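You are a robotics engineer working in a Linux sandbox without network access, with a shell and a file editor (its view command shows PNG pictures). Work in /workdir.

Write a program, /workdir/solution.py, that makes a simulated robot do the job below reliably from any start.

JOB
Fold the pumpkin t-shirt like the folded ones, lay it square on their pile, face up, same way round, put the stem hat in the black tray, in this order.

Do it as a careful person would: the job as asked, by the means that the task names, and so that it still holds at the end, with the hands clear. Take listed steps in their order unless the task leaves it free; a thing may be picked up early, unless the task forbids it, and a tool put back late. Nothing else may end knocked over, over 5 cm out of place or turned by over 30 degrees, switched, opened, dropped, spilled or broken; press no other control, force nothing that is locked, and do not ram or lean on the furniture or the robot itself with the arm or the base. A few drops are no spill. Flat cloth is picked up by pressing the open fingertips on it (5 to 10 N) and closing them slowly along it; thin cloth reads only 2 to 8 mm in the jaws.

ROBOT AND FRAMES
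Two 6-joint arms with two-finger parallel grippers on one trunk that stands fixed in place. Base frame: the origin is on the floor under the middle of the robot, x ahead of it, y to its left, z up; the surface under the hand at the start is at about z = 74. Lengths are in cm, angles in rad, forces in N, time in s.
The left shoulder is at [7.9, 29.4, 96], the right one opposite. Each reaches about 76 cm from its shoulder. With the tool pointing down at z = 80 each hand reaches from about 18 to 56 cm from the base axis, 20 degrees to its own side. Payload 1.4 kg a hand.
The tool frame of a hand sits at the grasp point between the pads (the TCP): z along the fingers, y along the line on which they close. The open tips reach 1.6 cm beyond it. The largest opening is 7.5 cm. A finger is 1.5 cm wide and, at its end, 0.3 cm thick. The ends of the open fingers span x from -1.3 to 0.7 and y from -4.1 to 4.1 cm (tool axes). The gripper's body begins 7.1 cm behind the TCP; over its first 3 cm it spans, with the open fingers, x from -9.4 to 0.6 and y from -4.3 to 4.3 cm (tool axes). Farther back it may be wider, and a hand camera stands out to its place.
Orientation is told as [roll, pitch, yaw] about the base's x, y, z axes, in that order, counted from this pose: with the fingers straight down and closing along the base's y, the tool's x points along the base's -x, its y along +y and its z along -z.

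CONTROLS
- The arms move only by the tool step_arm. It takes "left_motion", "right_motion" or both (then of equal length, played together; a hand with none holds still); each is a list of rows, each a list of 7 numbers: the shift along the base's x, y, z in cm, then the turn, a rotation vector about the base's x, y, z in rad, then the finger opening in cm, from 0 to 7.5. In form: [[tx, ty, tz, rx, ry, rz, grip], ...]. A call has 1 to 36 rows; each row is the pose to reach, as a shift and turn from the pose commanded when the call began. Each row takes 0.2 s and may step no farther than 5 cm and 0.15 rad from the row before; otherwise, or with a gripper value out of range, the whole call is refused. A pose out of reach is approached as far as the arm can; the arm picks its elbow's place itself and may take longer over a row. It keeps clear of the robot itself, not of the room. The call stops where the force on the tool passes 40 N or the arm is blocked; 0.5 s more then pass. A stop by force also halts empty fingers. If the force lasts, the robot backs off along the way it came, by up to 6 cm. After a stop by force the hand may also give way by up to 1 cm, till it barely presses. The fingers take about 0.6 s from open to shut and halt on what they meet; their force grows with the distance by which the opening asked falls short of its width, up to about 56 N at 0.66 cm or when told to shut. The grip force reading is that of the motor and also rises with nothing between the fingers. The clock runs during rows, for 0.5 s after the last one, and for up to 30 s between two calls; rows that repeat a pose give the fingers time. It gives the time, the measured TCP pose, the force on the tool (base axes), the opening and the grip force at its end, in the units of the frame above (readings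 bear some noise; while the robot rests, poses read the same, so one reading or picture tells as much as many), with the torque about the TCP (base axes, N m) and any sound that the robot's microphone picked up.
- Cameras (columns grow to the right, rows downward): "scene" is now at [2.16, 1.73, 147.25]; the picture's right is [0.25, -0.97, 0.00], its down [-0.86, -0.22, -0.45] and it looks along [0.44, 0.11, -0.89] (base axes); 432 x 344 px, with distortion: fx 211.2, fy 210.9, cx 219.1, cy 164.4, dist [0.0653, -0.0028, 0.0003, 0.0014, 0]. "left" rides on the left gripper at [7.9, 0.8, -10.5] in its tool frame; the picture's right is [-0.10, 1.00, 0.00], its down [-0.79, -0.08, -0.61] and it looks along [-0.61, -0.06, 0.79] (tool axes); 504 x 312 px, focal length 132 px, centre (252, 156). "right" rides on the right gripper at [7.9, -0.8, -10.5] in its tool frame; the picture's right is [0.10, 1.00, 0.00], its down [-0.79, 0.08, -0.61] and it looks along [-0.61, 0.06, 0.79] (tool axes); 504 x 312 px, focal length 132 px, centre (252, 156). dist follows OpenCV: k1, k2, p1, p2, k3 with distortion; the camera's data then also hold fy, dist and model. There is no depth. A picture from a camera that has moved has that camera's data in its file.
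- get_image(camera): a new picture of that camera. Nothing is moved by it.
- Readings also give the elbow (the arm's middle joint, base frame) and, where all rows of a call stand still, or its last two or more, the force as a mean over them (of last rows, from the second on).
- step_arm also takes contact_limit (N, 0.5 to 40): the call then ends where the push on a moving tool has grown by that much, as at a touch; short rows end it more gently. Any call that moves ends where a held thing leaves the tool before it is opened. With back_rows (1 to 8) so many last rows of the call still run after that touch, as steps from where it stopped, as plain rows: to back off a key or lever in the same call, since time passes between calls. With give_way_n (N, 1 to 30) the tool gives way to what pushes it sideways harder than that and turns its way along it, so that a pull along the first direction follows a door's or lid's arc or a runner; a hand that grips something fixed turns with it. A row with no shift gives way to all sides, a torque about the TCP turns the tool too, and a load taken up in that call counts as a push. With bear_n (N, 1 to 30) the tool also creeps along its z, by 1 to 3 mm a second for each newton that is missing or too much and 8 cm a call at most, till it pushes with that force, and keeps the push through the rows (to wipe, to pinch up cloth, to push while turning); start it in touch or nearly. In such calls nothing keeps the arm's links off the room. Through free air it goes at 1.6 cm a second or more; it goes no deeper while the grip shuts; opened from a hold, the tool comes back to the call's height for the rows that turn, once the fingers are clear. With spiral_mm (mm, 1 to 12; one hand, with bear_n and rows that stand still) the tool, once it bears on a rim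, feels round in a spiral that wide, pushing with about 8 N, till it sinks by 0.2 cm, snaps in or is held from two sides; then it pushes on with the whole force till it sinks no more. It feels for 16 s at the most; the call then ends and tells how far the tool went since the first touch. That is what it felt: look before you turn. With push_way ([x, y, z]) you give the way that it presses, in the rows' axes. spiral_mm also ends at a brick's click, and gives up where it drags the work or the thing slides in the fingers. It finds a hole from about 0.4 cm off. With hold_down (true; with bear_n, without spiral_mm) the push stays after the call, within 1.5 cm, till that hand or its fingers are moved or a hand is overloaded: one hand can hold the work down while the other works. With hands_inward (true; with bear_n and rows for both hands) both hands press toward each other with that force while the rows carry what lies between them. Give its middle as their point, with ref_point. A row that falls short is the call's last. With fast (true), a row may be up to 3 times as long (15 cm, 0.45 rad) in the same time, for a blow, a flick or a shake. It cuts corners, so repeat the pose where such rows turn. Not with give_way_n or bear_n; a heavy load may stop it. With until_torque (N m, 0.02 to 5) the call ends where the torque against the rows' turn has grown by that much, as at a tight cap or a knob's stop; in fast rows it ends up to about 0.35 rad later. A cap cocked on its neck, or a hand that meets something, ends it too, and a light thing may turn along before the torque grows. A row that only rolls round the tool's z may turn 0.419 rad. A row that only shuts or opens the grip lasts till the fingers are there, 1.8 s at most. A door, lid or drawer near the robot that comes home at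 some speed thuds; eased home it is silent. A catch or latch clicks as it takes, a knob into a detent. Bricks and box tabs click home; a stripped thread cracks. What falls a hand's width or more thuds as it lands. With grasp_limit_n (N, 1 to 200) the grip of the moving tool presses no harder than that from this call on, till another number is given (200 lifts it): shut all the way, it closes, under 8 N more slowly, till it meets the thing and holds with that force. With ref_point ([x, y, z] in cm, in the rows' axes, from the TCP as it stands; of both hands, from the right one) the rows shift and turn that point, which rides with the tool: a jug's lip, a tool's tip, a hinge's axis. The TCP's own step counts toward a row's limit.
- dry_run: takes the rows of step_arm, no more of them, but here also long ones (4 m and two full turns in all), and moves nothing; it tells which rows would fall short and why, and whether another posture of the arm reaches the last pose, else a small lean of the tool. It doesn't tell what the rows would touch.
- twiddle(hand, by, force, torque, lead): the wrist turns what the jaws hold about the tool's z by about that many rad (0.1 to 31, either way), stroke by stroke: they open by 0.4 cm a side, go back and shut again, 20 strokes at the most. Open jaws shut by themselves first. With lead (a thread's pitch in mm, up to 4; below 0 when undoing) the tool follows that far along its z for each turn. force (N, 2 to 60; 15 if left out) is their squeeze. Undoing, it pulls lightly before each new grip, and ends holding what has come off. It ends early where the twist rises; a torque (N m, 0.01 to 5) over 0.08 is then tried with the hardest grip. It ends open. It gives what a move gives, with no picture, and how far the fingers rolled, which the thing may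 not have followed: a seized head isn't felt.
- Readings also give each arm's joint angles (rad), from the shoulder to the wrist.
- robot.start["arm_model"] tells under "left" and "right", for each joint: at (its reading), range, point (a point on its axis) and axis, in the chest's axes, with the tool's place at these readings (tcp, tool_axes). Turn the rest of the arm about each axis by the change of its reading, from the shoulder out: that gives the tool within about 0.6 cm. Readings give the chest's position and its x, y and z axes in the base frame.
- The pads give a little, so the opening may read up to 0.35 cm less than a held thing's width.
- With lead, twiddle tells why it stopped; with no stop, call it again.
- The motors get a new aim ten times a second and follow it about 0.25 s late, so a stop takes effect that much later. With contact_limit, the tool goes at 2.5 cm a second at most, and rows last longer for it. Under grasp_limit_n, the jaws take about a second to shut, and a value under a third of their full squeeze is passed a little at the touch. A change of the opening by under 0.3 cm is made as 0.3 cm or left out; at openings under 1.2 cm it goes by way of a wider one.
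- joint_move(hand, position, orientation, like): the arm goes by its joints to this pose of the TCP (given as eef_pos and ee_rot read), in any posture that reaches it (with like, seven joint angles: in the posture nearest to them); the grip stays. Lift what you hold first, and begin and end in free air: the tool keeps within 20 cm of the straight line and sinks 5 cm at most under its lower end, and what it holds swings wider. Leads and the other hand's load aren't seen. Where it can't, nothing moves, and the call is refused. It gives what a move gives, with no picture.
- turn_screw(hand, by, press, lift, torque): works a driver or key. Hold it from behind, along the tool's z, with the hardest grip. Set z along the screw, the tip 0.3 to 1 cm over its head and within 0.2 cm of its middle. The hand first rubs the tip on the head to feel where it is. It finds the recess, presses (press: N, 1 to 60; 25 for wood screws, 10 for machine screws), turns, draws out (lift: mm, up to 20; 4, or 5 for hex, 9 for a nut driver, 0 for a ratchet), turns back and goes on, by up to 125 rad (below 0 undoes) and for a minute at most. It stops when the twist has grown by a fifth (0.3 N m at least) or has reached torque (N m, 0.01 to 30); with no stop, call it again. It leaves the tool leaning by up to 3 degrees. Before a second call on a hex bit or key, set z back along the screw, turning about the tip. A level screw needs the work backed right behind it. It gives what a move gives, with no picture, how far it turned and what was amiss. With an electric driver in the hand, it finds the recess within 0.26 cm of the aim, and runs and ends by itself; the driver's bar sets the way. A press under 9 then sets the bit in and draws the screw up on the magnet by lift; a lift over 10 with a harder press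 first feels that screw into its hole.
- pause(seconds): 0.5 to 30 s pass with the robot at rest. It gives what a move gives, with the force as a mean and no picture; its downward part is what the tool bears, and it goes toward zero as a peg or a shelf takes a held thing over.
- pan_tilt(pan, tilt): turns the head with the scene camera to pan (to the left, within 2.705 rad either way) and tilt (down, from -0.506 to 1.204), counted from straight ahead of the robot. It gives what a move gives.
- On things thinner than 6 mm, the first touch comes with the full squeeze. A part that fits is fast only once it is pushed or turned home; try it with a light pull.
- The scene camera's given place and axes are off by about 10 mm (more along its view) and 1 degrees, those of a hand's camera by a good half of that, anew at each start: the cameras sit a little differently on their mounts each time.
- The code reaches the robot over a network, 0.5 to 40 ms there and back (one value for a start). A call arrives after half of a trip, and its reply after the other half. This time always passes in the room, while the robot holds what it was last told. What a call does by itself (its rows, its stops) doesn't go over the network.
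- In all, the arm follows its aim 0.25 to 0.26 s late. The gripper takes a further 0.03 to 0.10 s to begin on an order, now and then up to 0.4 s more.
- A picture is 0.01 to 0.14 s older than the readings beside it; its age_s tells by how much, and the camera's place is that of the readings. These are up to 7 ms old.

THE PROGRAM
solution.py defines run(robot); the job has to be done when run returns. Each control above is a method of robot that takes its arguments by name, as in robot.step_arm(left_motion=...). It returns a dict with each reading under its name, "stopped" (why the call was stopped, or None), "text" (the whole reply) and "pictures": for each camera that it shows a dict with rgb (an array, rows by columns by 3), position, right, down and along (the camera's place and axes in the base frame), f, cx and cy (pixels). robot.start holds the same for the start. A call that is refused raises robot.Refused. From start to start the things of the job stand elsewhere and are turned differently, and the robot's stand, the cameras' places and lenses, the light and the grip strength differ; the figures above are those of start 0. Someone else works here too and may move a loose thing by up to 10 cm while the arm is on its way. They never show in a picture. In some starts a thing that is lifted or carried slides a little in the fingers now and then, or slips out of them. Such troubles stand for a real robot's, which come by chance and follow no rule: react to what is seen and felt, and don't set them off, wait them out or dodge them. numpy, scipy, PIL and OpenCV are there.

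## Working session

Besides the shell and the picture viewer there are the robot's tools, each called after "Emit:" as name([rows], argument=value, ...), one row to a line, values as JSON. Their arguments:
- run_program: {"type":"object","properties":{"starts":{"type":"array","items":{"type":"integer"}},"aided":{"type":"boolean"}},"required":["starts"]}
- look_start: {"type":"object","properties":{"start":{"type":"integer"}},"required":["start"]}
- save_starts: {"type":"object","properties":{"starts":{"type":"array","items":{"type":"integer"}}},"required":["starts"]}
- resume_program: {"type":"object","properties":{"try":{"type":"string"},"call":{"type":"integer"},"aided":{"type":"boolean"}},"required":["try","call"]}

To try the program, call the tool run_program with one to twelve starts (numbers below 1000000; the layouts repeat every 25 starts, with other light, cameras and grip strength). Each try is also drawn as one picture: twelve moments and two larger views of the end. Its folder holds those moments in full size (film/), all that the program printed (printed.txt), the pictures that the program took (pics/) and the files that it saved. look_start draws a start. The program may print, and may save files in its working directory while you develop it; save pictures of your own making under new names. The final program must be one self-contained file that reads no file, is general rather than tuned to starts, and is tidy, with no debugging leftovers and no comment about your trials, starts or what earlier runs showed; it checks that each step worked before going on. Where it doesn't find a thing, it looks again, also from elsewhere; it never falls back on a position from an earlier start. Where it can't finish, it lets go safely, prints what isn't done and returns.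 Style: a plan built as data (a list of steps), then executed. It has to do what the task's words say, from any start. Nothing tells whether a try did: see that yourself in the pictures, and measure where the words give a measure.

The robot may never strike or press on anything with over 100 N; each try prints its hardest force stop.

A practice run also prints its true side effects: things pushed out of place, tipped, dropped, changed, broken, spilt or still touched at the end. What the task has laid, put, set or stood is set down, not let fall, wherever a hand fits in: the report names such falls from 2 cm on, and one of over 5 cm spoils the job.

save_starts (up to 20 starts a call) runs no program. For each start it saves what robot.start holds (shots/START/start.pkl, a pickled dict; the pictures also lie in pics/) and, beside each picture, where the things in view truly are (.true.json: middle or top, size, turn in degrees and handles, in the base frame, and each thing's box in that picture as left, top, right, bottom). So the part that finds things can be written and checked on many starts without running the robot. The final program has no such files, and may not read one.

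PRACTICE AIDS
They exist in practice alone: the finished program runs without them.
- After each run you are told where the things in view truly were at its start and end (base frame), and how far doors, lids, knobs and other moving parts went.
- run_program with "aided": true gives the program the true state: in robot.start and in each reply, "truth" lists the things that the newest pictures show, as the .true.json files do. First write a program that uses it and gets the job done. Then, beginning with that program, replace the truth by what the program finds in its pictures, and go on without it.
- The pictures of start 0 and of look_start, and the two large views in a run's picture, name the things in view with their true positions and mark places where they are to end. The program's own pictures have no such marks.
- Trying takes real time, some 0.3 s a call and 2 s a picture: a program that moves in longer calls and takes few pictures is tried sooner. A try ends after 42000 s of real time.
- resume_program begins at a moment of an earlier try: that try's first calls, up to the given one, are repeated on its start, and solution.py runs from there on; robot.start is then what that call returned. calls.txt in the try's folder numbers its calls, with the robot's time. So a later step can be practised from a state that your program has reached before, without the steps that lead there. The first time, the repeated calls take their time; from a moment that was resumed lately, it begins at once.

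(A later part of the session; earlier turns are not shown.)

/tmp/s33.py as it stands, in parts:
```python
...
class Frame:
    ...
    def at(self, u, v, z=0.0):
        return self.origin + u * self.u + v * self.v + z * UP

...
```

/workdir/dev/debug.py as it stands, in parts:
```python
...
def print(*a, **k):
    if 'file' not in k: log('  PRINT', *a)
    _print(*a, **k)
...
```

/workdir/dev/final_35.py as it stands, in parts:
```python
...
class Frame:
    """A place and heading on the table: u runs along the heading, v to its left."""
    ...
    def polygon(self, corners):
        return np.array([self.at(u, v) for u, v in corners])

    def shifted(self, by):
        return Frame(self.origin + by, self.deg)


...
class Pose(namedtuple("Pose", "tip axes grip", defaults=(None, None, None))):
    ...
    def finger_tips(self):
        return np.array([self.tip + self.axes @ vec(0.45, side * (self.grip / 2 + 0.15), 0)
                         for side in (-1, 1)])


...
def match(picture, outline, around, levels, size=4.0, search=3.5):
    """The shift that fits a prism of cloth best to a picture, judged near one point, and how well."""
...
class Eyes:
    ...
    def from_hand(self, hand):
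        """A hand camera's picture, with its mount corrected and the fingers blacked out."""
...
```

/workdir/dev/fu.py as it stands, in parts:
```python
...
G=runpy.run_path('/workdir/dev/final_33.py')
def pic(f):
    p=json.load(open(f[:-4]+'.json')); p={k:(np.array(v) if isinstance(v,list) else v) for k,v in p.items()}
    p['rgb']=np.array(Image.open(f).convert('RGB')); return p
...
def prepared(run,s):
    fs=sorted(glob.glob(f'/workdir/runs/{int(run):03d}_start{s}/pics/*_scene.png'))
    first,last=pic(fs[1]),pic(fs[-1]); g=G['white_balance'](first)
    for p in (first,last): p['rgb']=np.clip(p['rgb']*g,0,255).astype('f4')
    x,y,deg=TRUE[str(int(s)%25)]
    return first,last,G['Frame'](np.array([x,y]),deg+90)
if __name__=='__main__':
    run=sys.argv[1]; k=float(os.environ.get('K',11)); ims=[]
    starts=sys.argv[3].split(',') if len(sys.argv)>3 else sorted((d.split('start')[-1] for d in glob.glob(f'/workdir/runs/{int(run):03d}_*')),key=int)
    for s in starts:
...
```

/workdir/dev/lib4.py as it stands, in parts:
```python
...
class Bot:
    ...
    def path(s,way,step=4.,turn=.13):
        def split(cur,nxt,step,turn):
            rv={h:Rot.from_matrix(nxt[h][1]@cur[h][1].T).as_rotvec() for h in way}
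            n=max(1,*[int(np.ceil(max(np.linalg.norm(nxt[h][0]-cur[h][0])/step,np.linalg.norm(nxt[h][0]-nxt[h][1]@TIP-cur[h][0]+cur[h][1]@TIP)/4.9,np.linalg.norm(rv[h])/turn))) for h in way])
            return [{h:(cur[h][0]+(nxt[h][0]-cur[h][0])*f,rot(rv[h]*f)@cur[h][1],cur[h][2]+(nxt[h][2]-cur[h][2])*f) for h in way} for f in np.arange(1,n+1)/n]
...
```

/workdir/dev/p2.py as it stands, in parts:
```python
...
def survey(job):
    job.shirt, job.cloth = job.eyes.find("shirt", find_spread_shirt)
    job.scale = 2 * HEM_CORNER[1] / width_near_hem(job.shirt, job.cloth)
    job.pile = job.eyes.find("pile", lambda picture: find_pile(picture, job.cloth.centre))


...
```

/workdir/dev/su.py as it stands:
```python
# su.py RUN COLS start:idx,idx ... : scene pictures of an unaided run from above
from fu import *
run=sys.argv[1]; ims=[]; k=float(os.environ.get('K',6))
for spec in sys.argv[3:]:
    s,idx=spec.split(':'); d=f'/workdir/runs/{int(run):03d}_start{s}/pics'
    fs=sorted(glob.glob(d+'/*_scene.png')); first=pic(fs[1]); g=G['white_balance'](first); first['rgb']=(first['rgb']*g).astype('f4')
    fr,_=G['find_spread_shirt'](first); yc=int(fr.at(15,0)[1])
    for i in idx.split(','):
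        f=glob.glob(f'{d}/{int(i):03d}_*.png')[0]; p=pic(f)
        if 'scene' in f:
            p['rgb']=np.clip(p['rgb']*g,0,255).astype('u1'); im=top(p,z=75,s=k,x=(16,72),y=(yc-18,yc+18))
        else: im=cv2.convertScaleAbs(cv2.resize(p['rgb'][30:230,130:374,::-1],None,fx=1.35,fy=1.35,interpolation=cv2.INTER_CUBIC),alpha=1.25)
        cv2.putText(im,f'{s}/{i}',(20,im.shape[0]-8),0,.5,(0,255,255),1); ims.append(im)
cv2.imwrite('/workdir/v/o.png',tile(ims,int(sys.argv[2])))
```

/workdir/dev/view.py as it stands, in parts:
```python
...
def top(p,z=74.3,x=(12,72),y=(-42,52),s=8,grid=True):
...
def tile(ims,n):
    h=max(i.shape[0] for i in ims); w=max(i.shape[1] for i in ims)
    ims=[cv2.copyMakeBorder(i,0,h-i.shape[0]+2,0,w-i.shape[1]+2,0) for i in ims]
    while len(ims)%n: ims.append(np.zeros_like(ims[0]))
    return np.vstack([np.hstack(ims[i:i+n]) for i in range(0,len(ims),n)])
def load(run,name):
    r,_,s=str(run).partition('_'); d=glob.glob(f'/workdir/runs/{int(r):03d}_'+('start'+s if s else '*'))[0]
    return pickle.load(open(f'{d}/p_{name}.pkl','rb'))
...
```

View /workdir/v/o.png

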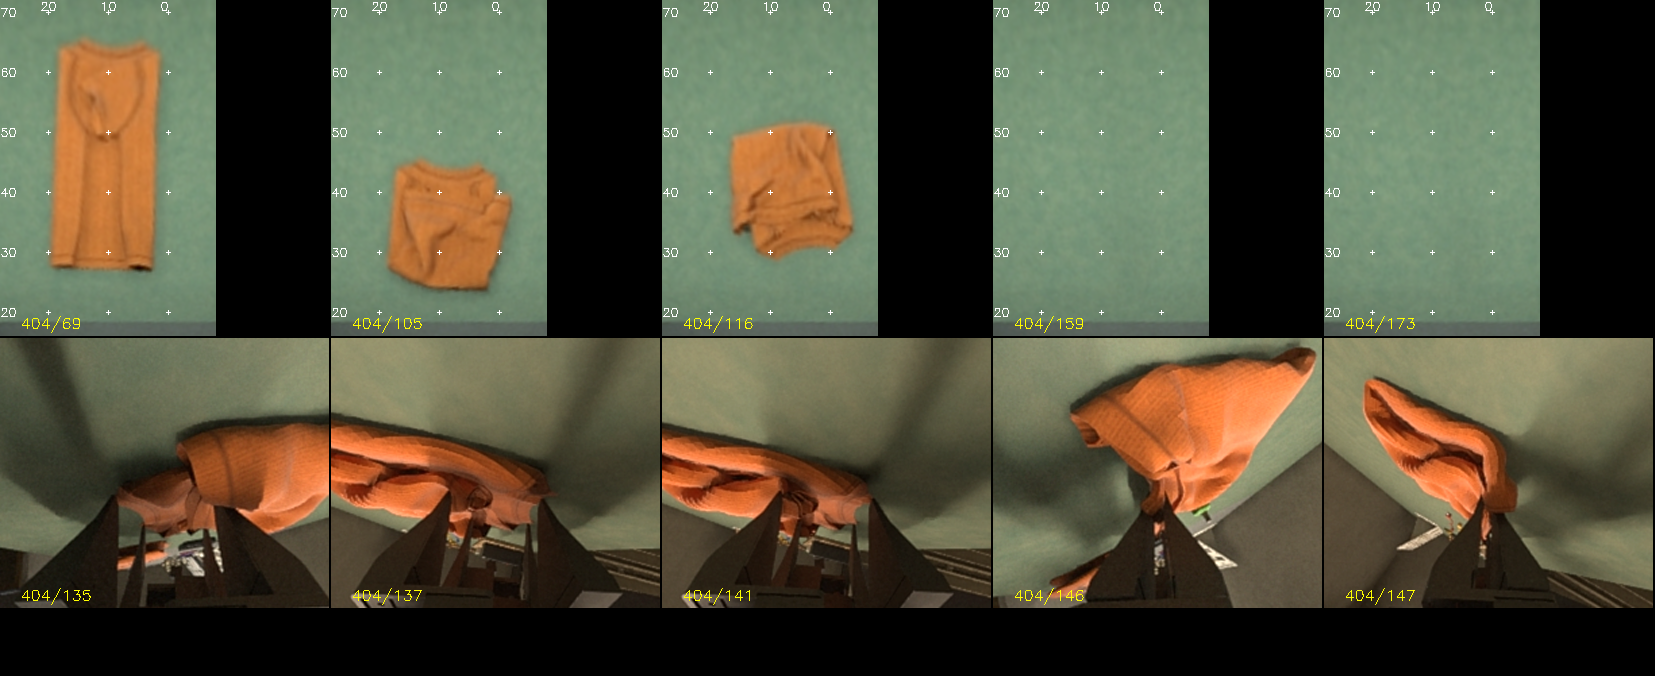

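```bash
cd /workdir/dev; cat > xu.py <<'EOF'
# xu.py RUN COLS: unaided run: the strip before and the packet after the cross fold
from fu import *
def stages(run,s):
    d=f'/workdir/runs/{int(run):03d}_start{s}/pics'; fs=sorted(glob.glob(d+'/*.png'))
    names=[os.path.basename(f)[4:-4] for f in fs]
    i=next(i for i in range(8,len(fs)) if names[i:i+2]==['left','right'] and names[i-1]=='scene')
    j=next(j for j in range(i,len(fs)) if names[j]=='scene')
    return fs,i,j
if __name__=='__main__':
  run=sys.argv[1]; ims=[]; k=7
  for s in sorted((d.split('start')[-1] for d in glob.glob(f'/workdir/runs/{int(run):03d}_*')),key=int):
    fs,i,j=stages(run,s); first=pic([f for f in fs if 'scene' in f][1]); g=G['white_balance'](first)
    first['rgb']=(first['rgb']*g).astype('f4'); fr,_=G['find_spread_shirt'](first); yc=int(fr.at(15,0)[1])
    for f in (fs[i-1],fs[j]):
        p=pic(f); p['rgb']=np.clip(p['rgb']*g,0,255).astype('u1'); im=top(p,z=75,s=k,x=(20,70),y=(yc-14,yc+14))
        cv2.putText(im,f'{s}/{os.path.basename(f)[:3]}',(20,im.shape[0]-8),0,.5,(0,255,255),1); ims.append(im)
    print(s,[os.path.basename(f)[:5] for f in fs[i:j]])
  cv2.imwrite('/workdir/v/o.png',tile(ims,int(sys.argv[2])))
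EOF
python3 xu.py 35 8; cat ../runs/035_start404/pics/097_left.json; echo; cat a25.py
```

```text
24 ['076_l', '077_r', '079_l', '080_r', '083_l', '084_r', '089_l', '090_r', '095_l', '096_r', '098_l', '099_r']
400 ['073_l', '074_r', '076_l', '077_r', '080_l', '081_r', '086_l', '087_r', '092_l', '093_r', '095_l', '096_r']
402 ['067_l', '068_r', '070_l', '071_r', '074_l', '075_r', '080_r', '085_l', '086_r', '091_l', '092_r', '094_l', '095_r']
404 ['073_l', '074_r', '076_l', '077_r', '082_l', '083_r', '087_l', '088_r', '093_l', '094_r', '097_l', '098_r']
406 ['095_l', '096_r', '098_l', '099_r', '102_l', '103_r', '108_l', '109_r', '114_l', '115_r', '117_l', '118_r']
408 ['086_l', '087_r', '089_l', '090_r', '093_l', '094_r', '099_l', '100_r', '105_l', '106_r', '108_l', '109_r']
410 ['094_l', '095_r', '097_l', '098_r', '101_l', '102_r', '107_l', '108_r', '113_l', '114_r', '116_l', '117_r']
412 ['092_l', '093_r', '095_l', '096_r', '099_l', '100_r', '105_l', '106_r', '111_l', '112_r', '114_l', '115_r']
414 ['091_l', '092_r', '094_l', '095_r', '100_l', '101_r', '104_l', '109_l', '110_r', '114_l', '115_r', '118_l', '119_r']
416 ['085_l', '086_r', '088_l', '089_r', '092_l', '093_r', '098_l', '099_r', '104_l', '105_r', '107_l', '108_r']
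418 ['073_l', '074_r', '076_l', '077_r', '080_l', '081_r', '086_r', '091_l', '092_r', '097_l', '098_r', '100_l', '101_r']
420 ['076_l', '077_r', '079_l', '080_r', '083_l', '084_r', '088_r', '093_l', '094_r', '099_l', '100_r', '102_l', '103_r']
{"position": [35.79, 27.96, 85.12], "right": [0.9891, -0.1295, 0.0709], "down": [-0.1064, -0.292, 0.9505], "along": [-0.1024, -0.9476, -0.3026], "f": 132.1, "cx": 252.0, "cy": 156.0, "age_s": 0.021}
# a25.py RUN..: can both hands' sightings predict the hem's sideways offset?
from view import *
import re
def tr(run,s,n):
    r=load(f'{run}_{s}',n)[1]; return [t for t in r['truth'] if t['name']=='pumpkin t-shirt'][0]
A=[]
num=lambda t:np.array(re.findall(r'-?[\d.]+',t),float)
for run in sys.argv[1:]:
  o=0 if int(run)>30 else -1
  for d in sorted(glob.glob(f'/workdir/runs/{int(run):03d}_start*')):
    s=d.split('start')[-1]; txt=open(d+'/log.txt').read()
    sec=txt.split(f'== {7+o} ')[1].split('\n== ')[0]; names=re.findall(r'pic (\w+) \[',sec)
    if len(re.findall('take_edge',sec))!=1: continue
    T0=tr(run,s,names[0]); n0=np.array(T0['neck'])[:2]
    C=np.array(T0['corners'])[:,:2]; C=C[np.argsort(C[:,0])]; mid0=C[:2].mean(0); u=n0-mid0; u/=np.linalg.norm(u); v=np.array([-u[1],u[0]])
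    rel=lambda T:(np.array(T['own_corners'])[:2,:2]-np.array(T['neck'])[:2])@v
    r0=rel(T0); L=[n for n in names if 'l' in n]; seq=[(rel(tr(run,s,n))-r0).mean() for n in L[-3:]]
    deg=float(re.search(r'after: \w+ shirt \[.*?\] ([-\d.]+)',sec)[1]); V=np.array([-np.sin(np.radians(deg)),np.cos(np.radians(deg))])
    gap,aL,aR=num(re.findall(r'take_edge \[(.*)\]',sec)[0]); at=[num(x) for x in re.findall(r' at \[(.*)\]',sec)[-2:]]
    car=re.findall(r'carry l\[(.*?)\].* r\[(.*?)\]',sec); e=[]
    for l,r in car[-2:]: e+=[7.5+(num(l)[:2]-at[0])@V-aL,-7.5+(num(r)[:2]-at[1])@V-aR]
    hw=abs((C[0]-C[1])@v); sw=abs((C[2]-C[3])@v); smid=(C[2:].mean(0)-n0)@v
    print(run,s,f'y{n0[1]:3.0f} at sight eL {e[0]:5.1f} eR {e[1]:5.1f} true {seq[0]:5.1f} | end eL {e[2]:5.1f} eR {e[3]:5.1f} true {seq[1]:5.1f} after {seq[2]:5.1f} | hem w {hw:.1f} sh w {sw:.1f} shoulders mid {smid:.1f}')
    A.append([*e,*seq,hw,sw,smid,n0[1],aL,aR])
A=np.array(A); np.save('/tmp/a25.npy',A); print(A.mean(0).round(2),A.std(0).round(2))
for name,X,y in (('sight',A[:,:2],A[:,4]-A[:,9]),('end',A[:,2:4],A[:,5]-A[:,9]),('after',A[:,2:4],A[:,6]-A[:,9]),('after, nape',A[:,2:4],A[:,6]),('after+w',A[:,[2,3,7,8,11,12]],A[:,6]-A[:,9])):
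    X=np.c_[X,np.ones(len(X))]; c=np.linalg.lstsq(X,y,rcond=None)[0]; print(name,c.round(2),'mean',y.mean().round(2),'sd',y.std().round(2),'->',(y-X@c).std().round(2))
```

View /workdir/v/o.png

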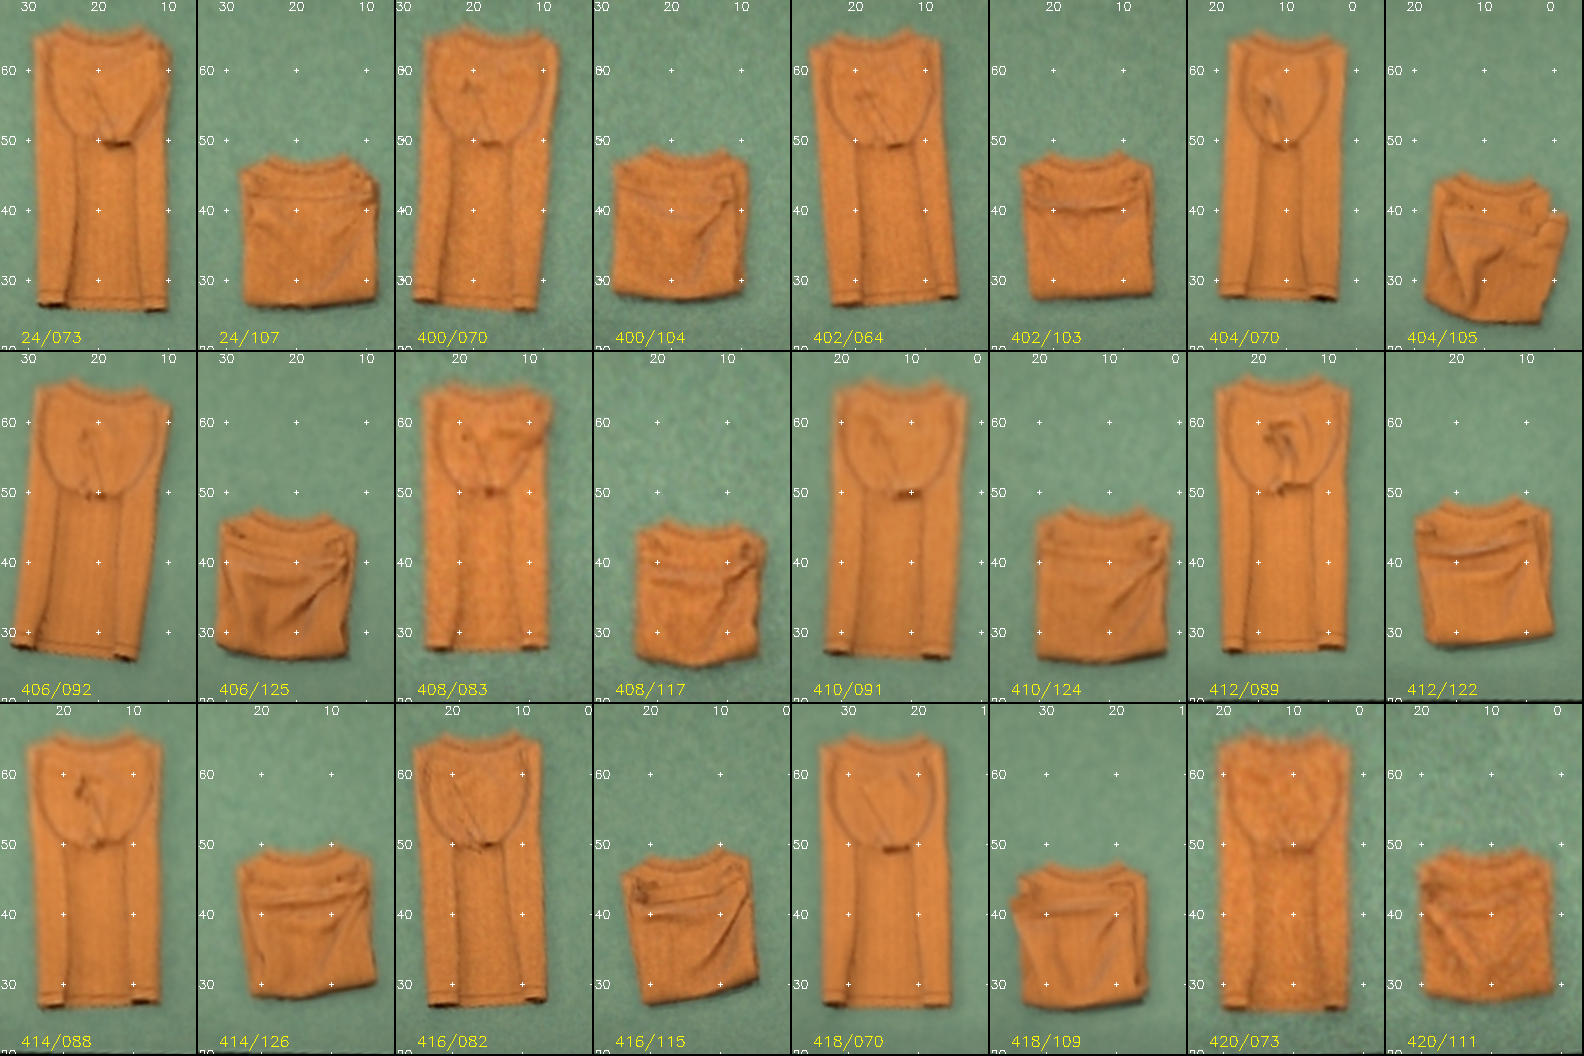

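```bash
cd /workdir/dev; python3 su.py 35 5 404:82,87,93,97,76,83,88,94,98,77 420:83,93,99,102,79,88,94,100,103,80; python3 - <<'EOF'
import json,glob,numpy as np
for s,idx in (('404',(73,74,76,77,82,83,87,88,93,94,97,98)),('420',(76,77,79,80,83,84,88,93,94,99,100,102,103))):
    for i in idx:
        f=glob.glob(f'/workdir/runs/035_start{s}/pics/{i:03d}_*.json')[0]; p=json.load(open(f)); h=f.split('_')[-1][:-5]; sg=1 if h=='left' else -1
        A=np.array([[-.10*sg,1,0],[-.79,-.08*sg,-.61],[-.61,-.06*sg,.79]]); B=np.array([p['right'],p['down'],p['along']]); R=B.T@A
        print(s,i,h,(np.array(p['position'])-R@[7.9,.8*sg,-10.5]+R@[0,0,1.6]).round(1), R[:,2].round(2))
EOF
sed -n 55,85p ../runs/035_start404/calls.txt | tr '\n' ';'
```

```text
404 73 left [28.3 17.2 82.9] [ 0.12 -0.55 -0.83]
404 74 right [27.6  5.7 82.6] [ 0.15  0.53 -0.83]
404 76 left [28.1 16.8 78.1] [ 0.12 -0.55 -0.82]
404 77 right [29.3  6.4 78.7] [ 0.16  0.54 -0.82]
404 82 left [28.2 17.  74.3] [ 0.11 -0.55 -0.82]
404 83 right [29.6  6.1 73.6] [ 0.16  0.54 -0.82]
404 87 left [31.8 16.7 77.4] [ 0.1  -0.55 -0.82]
404 88 right [33.5  6.1 76.5] [ 0.15  0.54 -0.83]
404 93 left [29.8 16.3 87.7] [ 0.05 -0.57 -0.82]
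404 94 right [30.9  5.1 88.3] [ 0.09  0.56 -0.82]
404 97 left [34.4 14.6 79.7] [-0.02 -0.57 -0.82]
404 98 right [34.8  3.5 80.2] [ 0.04  0.57 -0.82]
420 76 left [26.9 16.4 82.6] [ 0.14 -0.54 -0.83]
420 77 right [26.7  4.1 83. ] [ 0.12  0.54 -0.83]
420 79 left [26.3 14.  78.3] [ 0.14 -0.55 -0.82]
420 80 right [26.1  2.7 78.5] [ 0.13  0.55 -0.82]
420 83 left [26.5 14.6 74.9] [ 0.14 -0.55 -0.82]
420 84 right [25.9  2.3 75.7] [ 0.13  0.55 -0.82]
420 88 right [26.1  4.1 75.8] [ 0.13  0.55 -0.82]
420 93 left [30.  14.8 78.2] [ 0.13 -0.55 -0.83]
420 94 right [29.5  4.2 78.8] [ 0.12  0.54 -0.83]
420 99 left [29.4 14.2 87.6] [ 0.07 -0.55 -0.83]
420 100 right [28.8  2.9 87.9] [ 0.08  0.57 -0.82]
420 102 left [37.  14.1 79.8] [ 0.01 -0.55 -0.83]
420 103 right [37.5  2.9 79.9] [ 0.01  0.56 -0.83]
55 75.0 s step_arm;56 75.8 s step_arm;57 78.9 s step_arm;58 78.9 s get_image;59 79.0 s get_image;60 84.5 s step_arm;61 84.5 s get_image;62 84.6 s get_image;63 85.5 s step_arm;64 85.5 s get_image;65 85.6 s get_image;66 87.0 s step_arm;67 89.2 s step_arm;68 91.3 s step_arm;69 91.3 s get_image;70 91.3 s get_image;71 93.7 s step_arm;72 94.6 s step_arm;73 95.6 s step_arm;74 95.6 s get_image;75 95.6 s get_image;76 96.4 s step_arm;77 99.2 s step_arm;78 100.7 s step_arm;79 100.7 s get_image;80 100.7 s get_image;81 102.1 s step_arm;82 102.1 s get_image;83 102.2 s get_image;84 103.5 s step_arm;85 105.5 s step_arm;
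```

View /workdir/v/o.png

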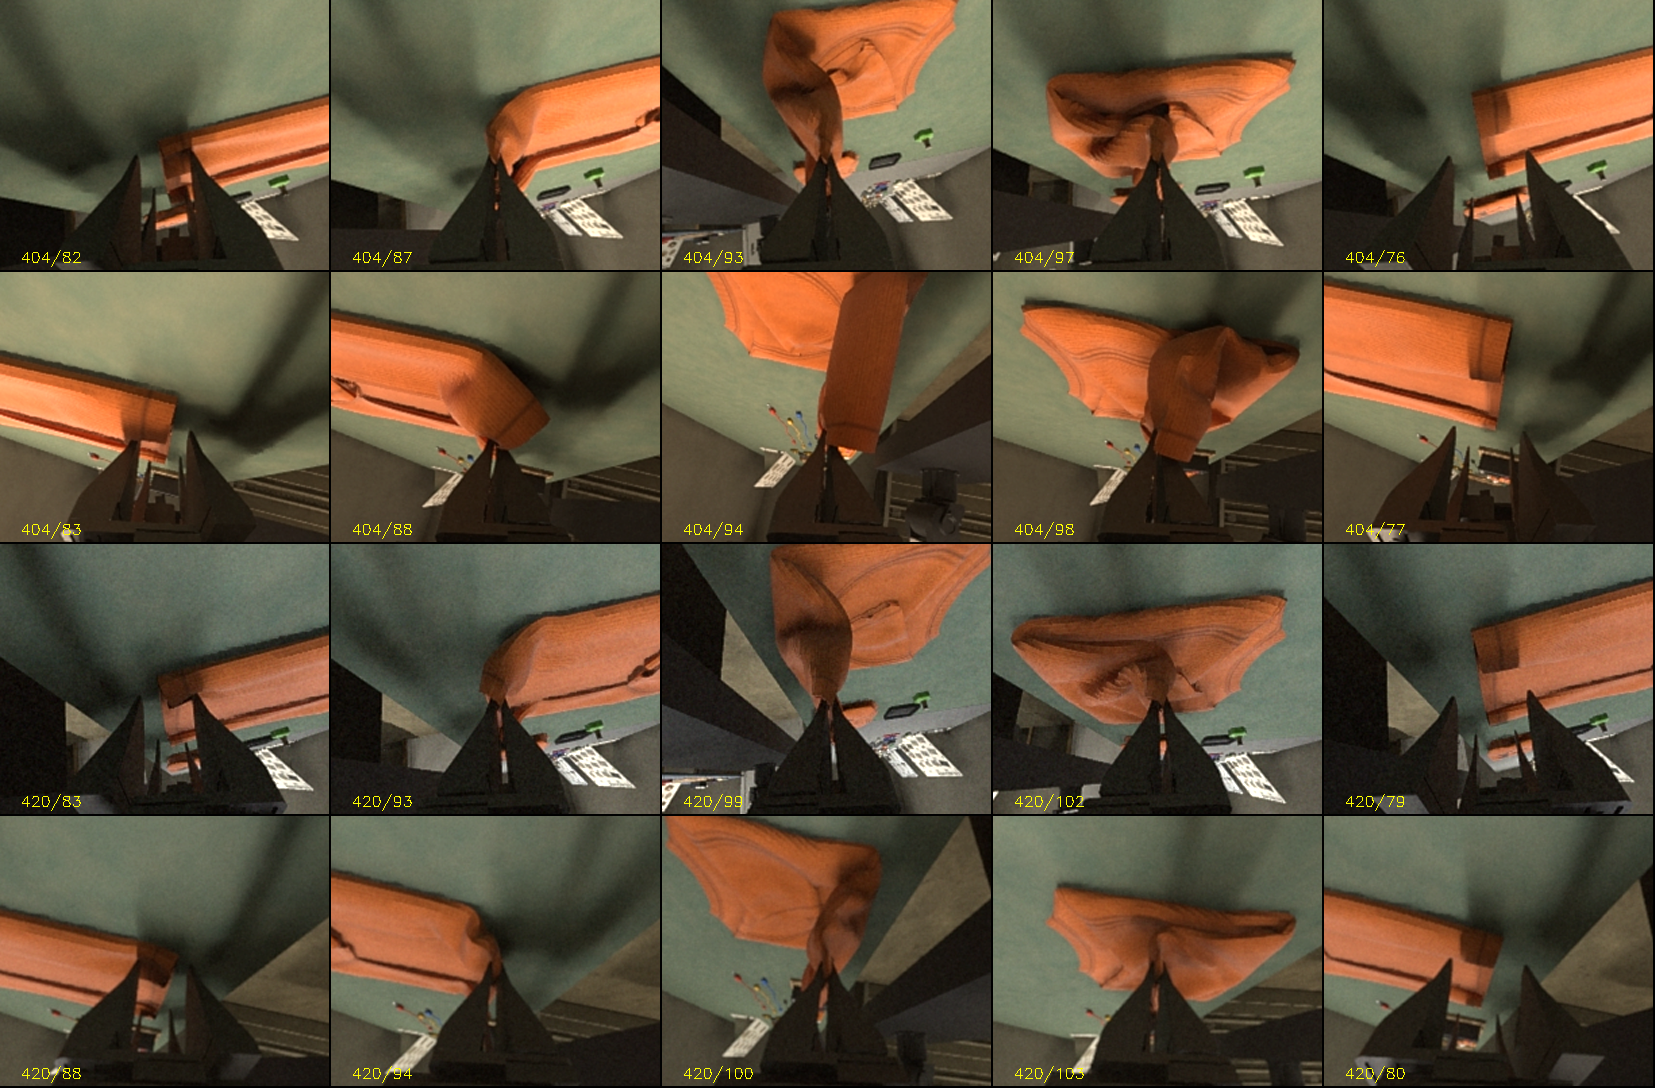

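```bash
cd /workdir/dev; cat > hu.py <<'EOF'
# hu.py RUN: unaided run: where the hem's corner lay from the tips, by the program's own match, at each hem picture
from xu import *
G=runpy.run_path('/workdir/dev/final_35.py'); Pose,Frame=G['Pose'],G['Frame']
from scipy.spatial.transform import Rotation as Rot
def pose(f,grip):
    p=pic(f); h=f.split('_')[-1][:-4]; sg=1 if h=='left' else -1
    A=np.array([[-.10*sg,1,0],[-.79,-.08*sg,-.61],[-.61,-.06*sg,.79]]); B=np.array([p['right'],p['down'],p['along']])
    R=Rot.from_matrix(B.T@A).as_matrix()
    return h,p,Pose(p['position']-R@[7.9,.8*sg,-10.5]+R@[0,0,1.6],R,grip)
class E(G['Eyes']):
    def __init__(s): s.mount={}; s.gains={}; s.arms=s
    def pose(s,h): return s.P
    def picture(s,h):
        if h not in s.gains: s.gains[h]=G['white_balance'](s.p)
        return {**s.p,'rgb':(s.p['rgb']*s.gains[h]).astype('f4')}
    def at(s,f,grip): h,s.p,s.P=pose(f,grip); return h
def eyes(fs):
    e=E()
    for n in ('007_left','008_right'):
        h=e.at([f for f in fs if n in f][0],5.5); m=G['mount_error'](e.picture(h),e.P); e.mount[h]=np.zeros(3) if m is None else m
    return e
if __name__=='__main__':
  for run in sys.argv[1:]:
    for s in sorted((d.split('start')[-1] for d in glob.glob(f'/workdir/runs/{int(run):03d}_*')),key=int):
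        fs,i,j=stages(run,s); e=eyes(fs); out=f"{s:>3} mount L{e.mount['left'].round(1)} R{e.mount['right'].round(1)}"
        for f in fs[i+4:j-6]:
            h=e.at(f,3.8); sg=1 if h=='left' else -1
            if e.P.tip[2]>76.2: continue
            fr=Frame(e.P.tip,0); fr=fr.shifted(-.5*fr.u-sg*6.6*fr.v); fl=e.P.finger_tips()[:,2].min()
            sh,q=G['match'](e.from_hand(h),fr.polygon([(0,9),(20,9),(20,-9),(0,-9)]),fr.at(0,sg*6.6),(fl,fl+.7))
            out+=f" | {h[0]} z{e.P.tip[2]:.1f} du{sh[0]:4.1f} in{2.4+sg*sh[1]:4.1f} q{q:.2f}"
        print(out)
EOF
python3 hu.py 35 33
```

```text
 24 mount L[ 0.1 -0.2  0.4] R[0. 0. 0.] | l z74.9 du 0.1 in 3.0 q0.95 | r z74.9 du 0.3 in 2.2 q0.97
400 mount L[-0.6  0.1  0.6] R[-0.8  0.1  0.2] | l z75.0 du-0.1 in 2.4 q0.96 | r z75.3 du-0.1 in 2.0 q0.99
402 mount L[ 0.1  0.3 -0.4] R[-1.   0.   0.7] | l z74.9 du-0.1 in 2.6 q0.98 | r z75.9 du-0.4 in-0.5 q0.97 | r z76.0 du 0.0 in 1.1 q0.97
404 mount L[-0.5 -0.   1.1] R[0.4 0.  0.2] | l z74.3 du 0.4 in 2.1 q0.99 | r z73.6 du 0.0 in 3.4 q1.00
406 mount L[-0.3  0.9 -0. ] R[-0.2  0.   0. ] | l z74.4 du-0.5 in 1.8 q0.91 | r z75.7 du 0.1 in 2.2 q0.95
408 mount L[-0.8 -0.3  1.3] R[0.  0.7 0.8] | l z74.6 du 0.2 in 2.4 q0.96 | r z74.7 du-0.2 in 3.0 q0.96
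410 mount L[0.1 0.2 0.6] R[-1.6 -0.4  1.4] | l z74.7 du 0.7 in 2.6 q0.99 | r z74.8 du-0.1 in 2.5 q0.99
412 mount L[ 0.  -0.8 -0. ] R[0.1 0.3 0. ] | l z74.6 du 0.0 in 2.4 q0.98 | r z75.7 du-0.4 in 1.6 q0.99
414 mount L[-0.4  0.1 -0.2] R[1.  0.4 0.2] | l z75.0 du 0.6 in 3.4 q0.92 | r z75.2 du 0.1 in 2.3 q0.99 | l z74.9 du 0.3 in 2.5 q0.93
416 mount L[0.1 0.1 0. ] R[ 0.6 -0.1 -0.5] | l z75.2 du 0.1 in 2.6 q1.00 | r z74.9 du 0.0 in 1.2 q0.98
418 mount L[-0.3  0.4  0.6] R[-0.4  0.4 -0.6] | l z74.7 du 0.1 in 3.0 q0.95 | r z75.9 du-0.3 in-0.0 q0.98 | r z76.0 du-0.5 in 1.5 q0.95
420 mount L[-0.6 -0.2  0.6] R[-0.5  0.2  0.1] | l z74.9 du 0.0 in 2.5 q0.99 | r z75.6 du 0.1 in 0.3 q1.00 | r z75.7 du-0.3 in 2.1 q0.99
 12 mount L[-0.2  0.5 -0. ] R[ 0.   0.1 -0.4] | l z74.6 du 0.5 in 2.0 q0.98 | r z75.8 du-0.1 in 1.9 q0.95
 13 mount L[-0.6  0.5  0.6] R[ 0.2 -0.3 -0.3] | l z74.6 du 0.3 in 2.6 q0.98 | r z75.2 du 0.0 in 1.5 q1.00
 14 mount L[-0.4  0.2  0.7] R[-0.   0.3  0.4] | l z74.9 du 0.7 in 3.4 q0.92 | r z75.3 du-0.2 in 1.9 q1.00 | l z74.9 du 0.3 in 2.4 q0.95Traceback (most recent call last):
  File "/workdir/dev/hu.py", line 25, in <module>
    fs,i,j=stages(run,s); e=eyes(fs); out=f"{s:>3} mount L{e.mount['left'].round(1)} R{e.mount['right'].round(1)}"
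                            ~~~~^^^^
  File "/workdir/dev/hu.py", line 20, in eyes
    h=e.at([f for f in fs if n in f][0],5.5); m=G['mount_error'](e.picture(h),e.P); e.mount[h]=np.zeros(3) if m is None else m
           ~~~~~~~~~~~~~~~~~~~~~~~~~^^^
IndexError: list index out of range
```

```bash
cd /workdir/dev; python3 - <<'EOF'
s=open('hu.py').read()
s=s.replace("""    for n in ('007_left','008_right'):
        h=e.at([f for f in fs if n in f][0],5.5)""","""    for n in ('_left','_right'):
        h=e.at([f for f in fs if n in f][1],5.5)""")
s=s.replace("""            out+=f" | {h[0]} z{e.P.tip[2]:.1f} du{sh[0]:4.1f} in{2.4+sg*sh[1]:4.1f} q{q:.2f}\"""","""            s2,q2=G['match'](e.from_hand(h),fr.polygon([(0,9),(20,9),(20,-9),(0,-9)]),fr.at(0,sg*9),(fl,fl+.7),size=5.5,search=5)
            out+=f" | {h[0]} z{e.P.tip[2]:.1f} du{sh[0]:4.1f}/{s2[0]:4.1f} in{2.4+sg*sh[1]:4.1f}/{2.4+sg*s2[1]:4.1f} q{q2:.2f}\"""")
s=s.replace("""out=f"{s:>3} mount L{e.mount['left'].round(1)} R{e.mount['right'].round(1)}\"""","""out=f"{s:>3}\"""")
open('hu.py','w').write(s)
EOF
python3 hu.py 35 33
```

```text
 24 | l z74.9 du 0.1/ 0.1 in 3.0/ 3.0 q0.98 | r z74.9 du 0.3/ 0.2 in 2.2/ 2.3 q0.99
400 | l z75.0 du-0.1/ 0.0 in 2.4/ 2.5 q0.99 | r z75.3 du-0.1/-0.1 in 2.0/ 2.0 q0.99
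402 | l z74.9 du-0.1/-0.1 in 2.6/ 2.7 q0.99 | r z75.9 du-0.4/-0.4 in-0.5/-0.7 q0.98 | r z76.0 du 0.0/ 0.0 in 1.1/ 1.0 q0.98
404 | l z74.3 du 0.4/ 0.4 in 2.1/ 2.1 q1.00 | r z73.6 du 0.0/ 0.0 in 3.4/ 4.7 q1.00
406 | l z74.4 du-0.5/-0.5 in 1.8/ 1.6 q0.95 | r z75.7 du 0.1/ 0.1 in 2.2/ 2.4 q0.97
408 | l z74.6 du 0.2/ 0.2 in 2.4/ 2.5 q0.98 | r z74.7 du-0.2/-0.2 in 3.0/ 2.9 q0.98
410 | l z74.7 du 0.7/ 0.8 in 2.6/ 2.6 q1.00 | r z74.8 du-0.1/-0.1 in 2.5/ 2.5 q1.00
412 | l z74.6 du 0.0/-0.1 in 2.4/ 2.5 q0.99 | r z75.7 du-0.4/-0.4 in 1.6/ 1.5 q0.99
414 | l z75.0 du 0.6/ 0.5 in 3.4/ 3.7 q0.95 | r z75.2 du 0.1/ 0.1 in 2.3/ 2.4 q0.99 | l z74.9 du 0.3/ 0.3 in 2.5/ 2.6 q0.96
416 | l z75.2 du 0.1/ 0.1 in 2.6/ 2.6 q1.00 | r z74.9 du 0.0/ 0.0 in 1.2/ 1.1 q0.98
418 | l z74.7 du 0.1/ 0.1 in 3.0/ 3.2 q0.97 | r z75.9 du-0.3/-0.3 in-0.0/-0.1 q0.98 | r z76.0 du-0.5/-0.5 in 1.5/ 1.4 q0.97
420 | l z74.9 du 0.0/ 0.0 in 2.5/ 2.5 q1.00 | r z75.6 du 0.1/ 0.1 in 0.3/ 0.3 q1.00 | r z75.7 du-0.3/-0.3 in 2.1/ 2.0 q0.99
 12 | l z74.6 du 0.5/ 0.4 in 2.0/ 2.1 q0.99 | r z75.8 du-0.1/-0.1 in 1.9/ 1.8 q0.98
 13 | l z74.6 du 0.3/ 0.3 in 2.6/ 2.7 q0.99 | r z75.2 du 0.0/ 0.0 in 1.5/ 1.5 q1.00
 14 | l z74.9 du 0.7/ 0.7 in 3.4/ 3.7 q0.95 | r z75.3 du-0.2/-0.2 in 1.9/ 1.9 q1.00 | l z74.9 du 0.3/ 0.3 in 2.4/ 2.5 q0.97
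 15 | l z74.7 du 0.2/ 0.2 in 2.3/ 2.4 q1.00 | r z76.0 du 0.1/ 0.1 in 1.2/ 1.1 q0.99
 16 | l z75.1 du-0.2/-0.2 in 2.7/ 2.6 q0.99 | r z74.9 du-0.3/-0.3 in 1.6/ 1.5 q0.99
 17 | l z74.5 du 0.1/ 0.2 in 2.3/ 2.3 q0.99 | r z74.9 du-0.4/-0.4 in 2.8/ 2.9 q0.98
 18 | l z74.7 du 0.0/ 0.0 in 2.8/ 2.9 q0.99 | r z76.0 du-0.3/-0.3 in 1.0/ 0.9 q0.97 | r z76.0 du-0.6/-0.6 in 1.7/ 1.6 q0.98
 19 | l z74.7 du-0.1/-0.1 in 2.5/ 2.5 q1.00 | r z75.2 du 0.1/ 0.1 in 2.0/ 2.2 q0.97
 20 | l z74.9 du 0.1/ 0.1 in 2.6/ 2.6 q1.00 | r z75.6 du-0.2/-0.2 in 0.5/ 0.4 q0.99 | r z75.7 du-0.2/-0.1 in 2.3/ 2.3 q0.99
 21 | l z74.4 du 0.1/ 0.1 in 2.2/ 2.2 q1.00 | r z75.5 du-0.2/-0.2 in 1.7/ 1.7 q1.00
 22 | l z75.0 du 0.1/ 0.1 in 2.2/ 2.1 q0.99 | r z75.4 du-0.2/-0.2 in 0.5/ 0.5 q1.00 | r z75.4 du-0.2/-0.2 in 1.4/ 1.3 q0.99
 23 | l z74.9 du-0.1/-0.1 in 2.6/ 2.6 q1.00 | r z75.2 du 0.0/ 0.0 in 2.0/ 2.1 q0.99
```

```bash
cd /workdir/dev; grep -n "def load" -A6 view.py; cat > a28.py <<'EOF'
# a28.py RUN..: landings of paired pinches: what a wider window adds to the program's match
from view import *
import re, runpy
from scipy.spatial.transform import Rotation as Rot
G=runpy.run_path('/workdir/dev/final_35.py'); Pose,Frame=G['Pose'],G['Frame']
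num=lambda t:np.array(re.findall(r'-?[\d.]+',t),float)
class E(G['Eyes']):
    def __init__(s,S): s.mount=S['mount']; s.gains=S['gains']; s.arms=s
    def pose(s,h): return G['Arms'].pose(s,h)
    def picture(s,h): return {**s.p,'rgb':(s.p['rgb']*s.gains[h]).astype('f4')}
for st in (7,11):
 for run in sys.argv[1:]:
  for d in sorted(glob.glob(f'/workdir/runs/{int(run):03d}_start*')):
    s=d.split('start')[-1]; txt=open(d+'/log.txt').read()
    if f'== {st} ' not in txt: continue
    S=pickle.load(open(d+f'/state{st}.pkl','rb')); e=E(S); out=f'{st} {run} {s:>3}'
    deg=S['shirt'][2]['deg'] if st==7 else S['cloth'][2]['frame'][2]['deg']
    lines=txt.split(f'== {st} ')[1].split('\n== ')[0].split('take_edge')[0].split('\n'); pressed=False
    for i,l in enumerate(lines):
        if re.match(r'\d+ \[',l): pressed=' press ' in l
        m=re.match(r'\d+ pic (\d+([lr])\d+)',l)
        if not(m and pressed and 'match' in lines[i+1]): continue
        h={'l':'left','r':'right'}[m[2]]; sg=G['SIDES'][h]; e.p,_,e.reply=pickle.load(open(d+f'/p_{m[1]}.pkl','rb'))
        at=np.r_[num(lines[i+1].split(' at ')[1]),74]; fr=Frame(at,deg); fl=e.pose(h).finger_tips()[:,2].min()
        if st==7: fr=fr.shifted(-sg*6.6*fr.v); o=[(0,9),(20,9),(20,-9),(0,-9)]; th=.7
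        else: fr=fr.shifted(-sg*5.8*fr.v-.3*fr.u); o=[(39.7-u,v) for u,v in G['shirt_outline']((1,-1))]; th=.3
        sh,q=G['match'](e.from_hand(h),fr.polygon(o),at,(fl,fl+th),size=6,search=3.5)
        out+=f" | {h[0]} du{sh@fr.u:4.1f} out{sg*sh@fr.v:4.1f} q{q:.2f}"
    print(out)
EOF
python3 a28.py 31 32 34
```

```text
25:def load(run,name):
26-    r,_,s=str(run).partition('_'); d=glob.glob(f'/workdir/runs/{int(r):03d}_'+('start'+s if s else '*'))[0]
27-    return pickle.load(open(f'{d}/p_{name}.pkl','rb'))
28-if __name__=='__main__':
29-    # view.py run cols name[:t] ...   (t: top view)
30-    run=sys.argv[1]; ims=[]
31-    for n in sys.argv[3:]:
7 31 250 | l du 0.0 out 0.0 q0.99 | r du-0.1 out 0.0 q0.99
7 31 252 | l du 0.0 out 0.1 q0.98 | r du 0.0 out-0.5 q0.99 | l du 0.0 out 0.1 q0.99 | r du 0.0 out 0.0 q1.00 | r du 0.0 out 0.0 q1.00
7 31 253 | l du 0.0 out 0.0 q0.99 | r du 0.1 out-0.3 q0.99 | l du 0.0 out 0.0 q0.98 | r du-0.0 out 0.1 q0.98
7 31 254 | l du-0.0 out 0.1 q0.99 | r du 0.0 out 0.3 q1.00
7 31 255 | l du 0.0 out-0.1 q0.99 | r du-0.0 out-0.1 q0.99
7 31 256 | l du-0.1 out-0.1 q0.98 | r du 0.0 out 0.0 q0.99
7 31 258 | l du 0.0 out 0.1 q0.98 | r du-0.1 out-0.1 q0.98
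7 31 259 | l du-0.0 out 0.2 q1.00 | r du-0.1 out 0.5 q0.98
7 31 260 | l du 0.0 out 0.0 q1.00 | r du 0.0 out 0.0 q0.99
7 31 281 | l du-0.1 out-0.1 q0.96 | r du 0.1 out-0.0 q0.98
7 31 283 | l du 0.0 out 0.3 q0.95 | r du-0.1 out-0.1 q0.97 | l du 0.0 out 0.2 q0.97
7 31 285 | l du 0.0 out 0.0 q1.00 | r du 0.0 out 0.0 q0.99
7 32 300 | l du 0.0 out 0.0 q1.00 | r du-0.0 out-0.1 q0.99
7 32 303 | l du 0.0 out 0.0 q0.98 | r du 0.1 out-0.1 q0.98 | r du 0.1 out 0.0 q0.98
7 32 304 | l du 0.1 out 0.0 q0.98 | r du-0.1 out 0.4 q0.96 | r du-0.1 out 0.2 q0.95
7 32 305 | l du 0.0 out 0.0 q0.99 | r du 0.0 out 0.0 q0.99
7 32 306 | l du-0.1 out-0.1 q0.98 | r du 0.0 out 0.0 q0.99
7 32 307 | l du 0.0 out-0.2 q0.99 | r du 0.0 out 0.0 q0.98 | r du 0.0 out 0.1 q0.97
7 32 308 | l du 0.1 out 0.1 q0.98 | r du 0.0 out 0.0 q0.98
7 32 309 | l du-0.0 out 0.1 q0.99 | r du 0.0 out 0.0 q0.99
7 32 310 | l du 0.0 out 0.0 q0.99 | r du-0.1 out 0.1 q1.00
7 32 331 | l du-0.1 out-0.2 q0.98 | r du 0.1 out-0.0 q0.99 | r du 0.0 out 0.1 q0.99
7 32 333 | l du 0.1 out 0.1 q0.99 | r du-0.1 out 0.1 q0.97
7 32 335 | l du-0.0 out 0.1 q0.99 | r du-0.1 out 0.0 q0.99
7 34  37 | l du-0.0 out 0.2 q0.98 | r du-0.1 out-0.1 q0.99
7 34  38 | l du 0.0 out 0.0 q0.99 | r du 0.0 out 0.0 q0.97
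7 34  39 | l du 0.1 out-0.0 q0.95 | r du 0.0 out 0.0 q0.99 | l du 0.1 out 0.2 q0.95 | l du 0.1 out 0.1 q0.96
7 34  40 | l du 0.0 out 0.0 q0.99 | r du-0.0 out-0.1 q1.00
7 34  41 | l du 0.0 out 0.0 q0.99 | r du-0.1 out-0.3 q0.98 | r du 0.0 out-0.1 q0.99
7 34  42 | l du 0.0 out 0.0 q1.00 | r du 0.0 out 0.0 q1.00
7 34  43 | l du 0.0 out 0.0 q1.00 | r du-0.2 out-0.7 q0.97 | r du-0.1 out-0.2 q0.96 | r du 0.0 out-0.1 q0.96
7 34  44 | l du-0.1 out-0.1 q0.98 | r du 0.0 out 0.0 q0.99
7 34  45 | l du 0.1 out 0.2 q0.98 | r du-0.0 out-0.2 q0.99 | r du-0.0 out-0.1 q0.99
7 34  46 | l du-0.1 out-0.1 q0.99 | r du-0.0 out-0.1 q1.00
7 34  47 | l du-0.1 out-0.0 q0.99 | r du-0.2 out-0.1 q0.97
7 34  48 | l du 0.0 out 0.0 q1.00 | r du 0.0 out 0.1 q1.00
11 31 250 | l du-0.1 out-1.5 q0.97 | r du 0.1 out 0.2 q0.98 | l du-0.1 out-0.0 q0.95 | l du-0.1 out 0.1 q0.97
11 31 252 | l du-0.0 out 0.2 q0.98 | r du-0.1 out-0.1 q0.99
11 31 253 | l du 0.0 out-0.1 q0.99 | r du 0.0 out 0.2 q0.98
11 31 254 | l du 0.2 out 0.3 q0.96 | r du 0.4 out 0.8 q0.96 | r du 0.0 out 0.0 q0.97 | r du-0.1 out 0.1 q0.96
11 31 255 | l du-0.0 out-0.5 q0.99 | r du 0.0 out 0.0 q0.99 | r du 0.0 out 0.1 q0.99
11 31 256 | l du-0.4 out 0.1 q0.97 | r du 0.0 out 0.1 q0.97 | l du 0.1 out-0.6 q0.95 | l du-0.2 out 0.2 q0.94
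11 31 258 | l du 0.4 out 0.4 q0.95 | r du-0.2 out 0.0 q0.98 | r du 0.0 out 0.0 q0.97
11 31 259 | l du 0.0 out 0.7 q0.96 | r du-0.0 out 0.2 q0.98
11 31 260 | l du-0.0 out 0.2 q0.98 | r du-0.0 out-0.1 q0.99 | r du-0.1 out 0.1 q0.99
11 31 281 | l du-0.7 out-0.1 q0.97 | r du-0.1 out-0.0 q0.98
11 31 283 | l du 0.1 out 0.2 q0.95 | r du-0.1 out-0.0 q0.98 | l du 0.0 out 0.2 q0.96
11 31 285 | l du 0.0 out-0.7 q0.99 | r du-0.1 out 0.2 q0.98 | l du-0.0 out-0.2 q1.00
11 32 300 | l du-0.0 out 0.1 q0.99 | r du-0.1 out-0.2 q0.99 | r du 0.0 out 0.0 q0.99
11 32 303 | l du 0.0 out 0.0 q0.99 | r du-0.5 out 0.1 q0.96
11 32 304 | l du 0.3 out 0.3 q0.95 | r du 0.3 out 0.7 q0.97 | l du-0.1 out 0.1 q0.95 | r du 0.2 out-2.5 q0.95 | l du-0.1 out 0.1 q0.96 | r du 0.3 out-0.0 q0.94
11 32 305 | l du 0.0 out 0.2 q0.96 | r du 0.0 out-0.3 q0.98 | l du-0.1 out 0.1 q0.98 | r du 0.2 out 0.2 q0.98
11 32 306 | l du-0.1 out-0.1 q0.97 | r du-0.0 out 0.1 q0.99
11 32 307 | l du-0.1 out-0.1 q0.98 | r du-0.1 out 0.2 q0.95
11 32 308 | l du-0.0 out 0.1 q0.99 | r du 0.1 out-0.1 q0.99
11 32 309 | l du-0.1 out 0.2 q0.96 | r du 0.0 out 0.0 q0.99
11 32 310 | l du 0.3 out 0.3 q0.96 | r du-0.2 out 0.1 q0.99
11 32 331 | l du-0.2 out-0.1 q0.99 | r du 0.0 out 0.3 q0.98 | l du-0.1 out-0.1 q0.97
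11 32 333 | l du 0.1 out 0.3 q0.97 | r du 0.0 out 0.0 q0.99 | r du-0.1 out 0.0 q0.98
11 32 335 | l du 0.1 out 0.2 q0.99 | r du-0.0 out-0.2 q0.98 | r du-0.1 out 0.1 q0.99
11 34  37 | l du 0.2 out 0.0 q0.99 | r du 0.0 out 0.1 q0.99
11 34  38 | l du 0.1 out-0.2 q0.99 | r du 0.0 out 0.2 q0.98
11 34  39 | l du 0.2 out 0.3 q0.97 | r du-0.1 out-0.3 q0.99 | r du-0.1 out-0.2 q0.99
11 34  40 | l du 0.0 out 0.0 q0.98 | r du 0.4 out 0.3 q0.97
11 34  41 | l du-0.1 out 0.0 q0.98 | r du 0.4 out 0.2 q0.99
11 34  42 | l du 0.0 out-0.6 q0.99 | r du 0.5 out 1.0 q1.00 | r du 0.0 out-0.2 q0.99 | r du 0.1 out-0.0 q1.00
11 34  43 | l du-0.0 out 0.1 q0.98 | r du-0.2 out 0.0 q0.99
11 34  44 | l du-0.1 out-1.0 q0.96 | r du 0.2 out 0.4 q0.98 | l du 0.3 out-0.0 q0.95
11 34  45 | l du 0.0 out 0.0 q0.99 | r du 0.0 out 0.0 q0.99
11 34  46 | l du-0.2 out-0.5 q0.94 | r du-0.1 out 0.2 q0.97
11 34  47 | l du 0.0 out 0.0 q0.99 | r du 0.0 out 0.2 q0.98
11 34  48 | l du-0.1 out 0.2 q0.98 | r du-0.1 out 0.1 q0.99
```

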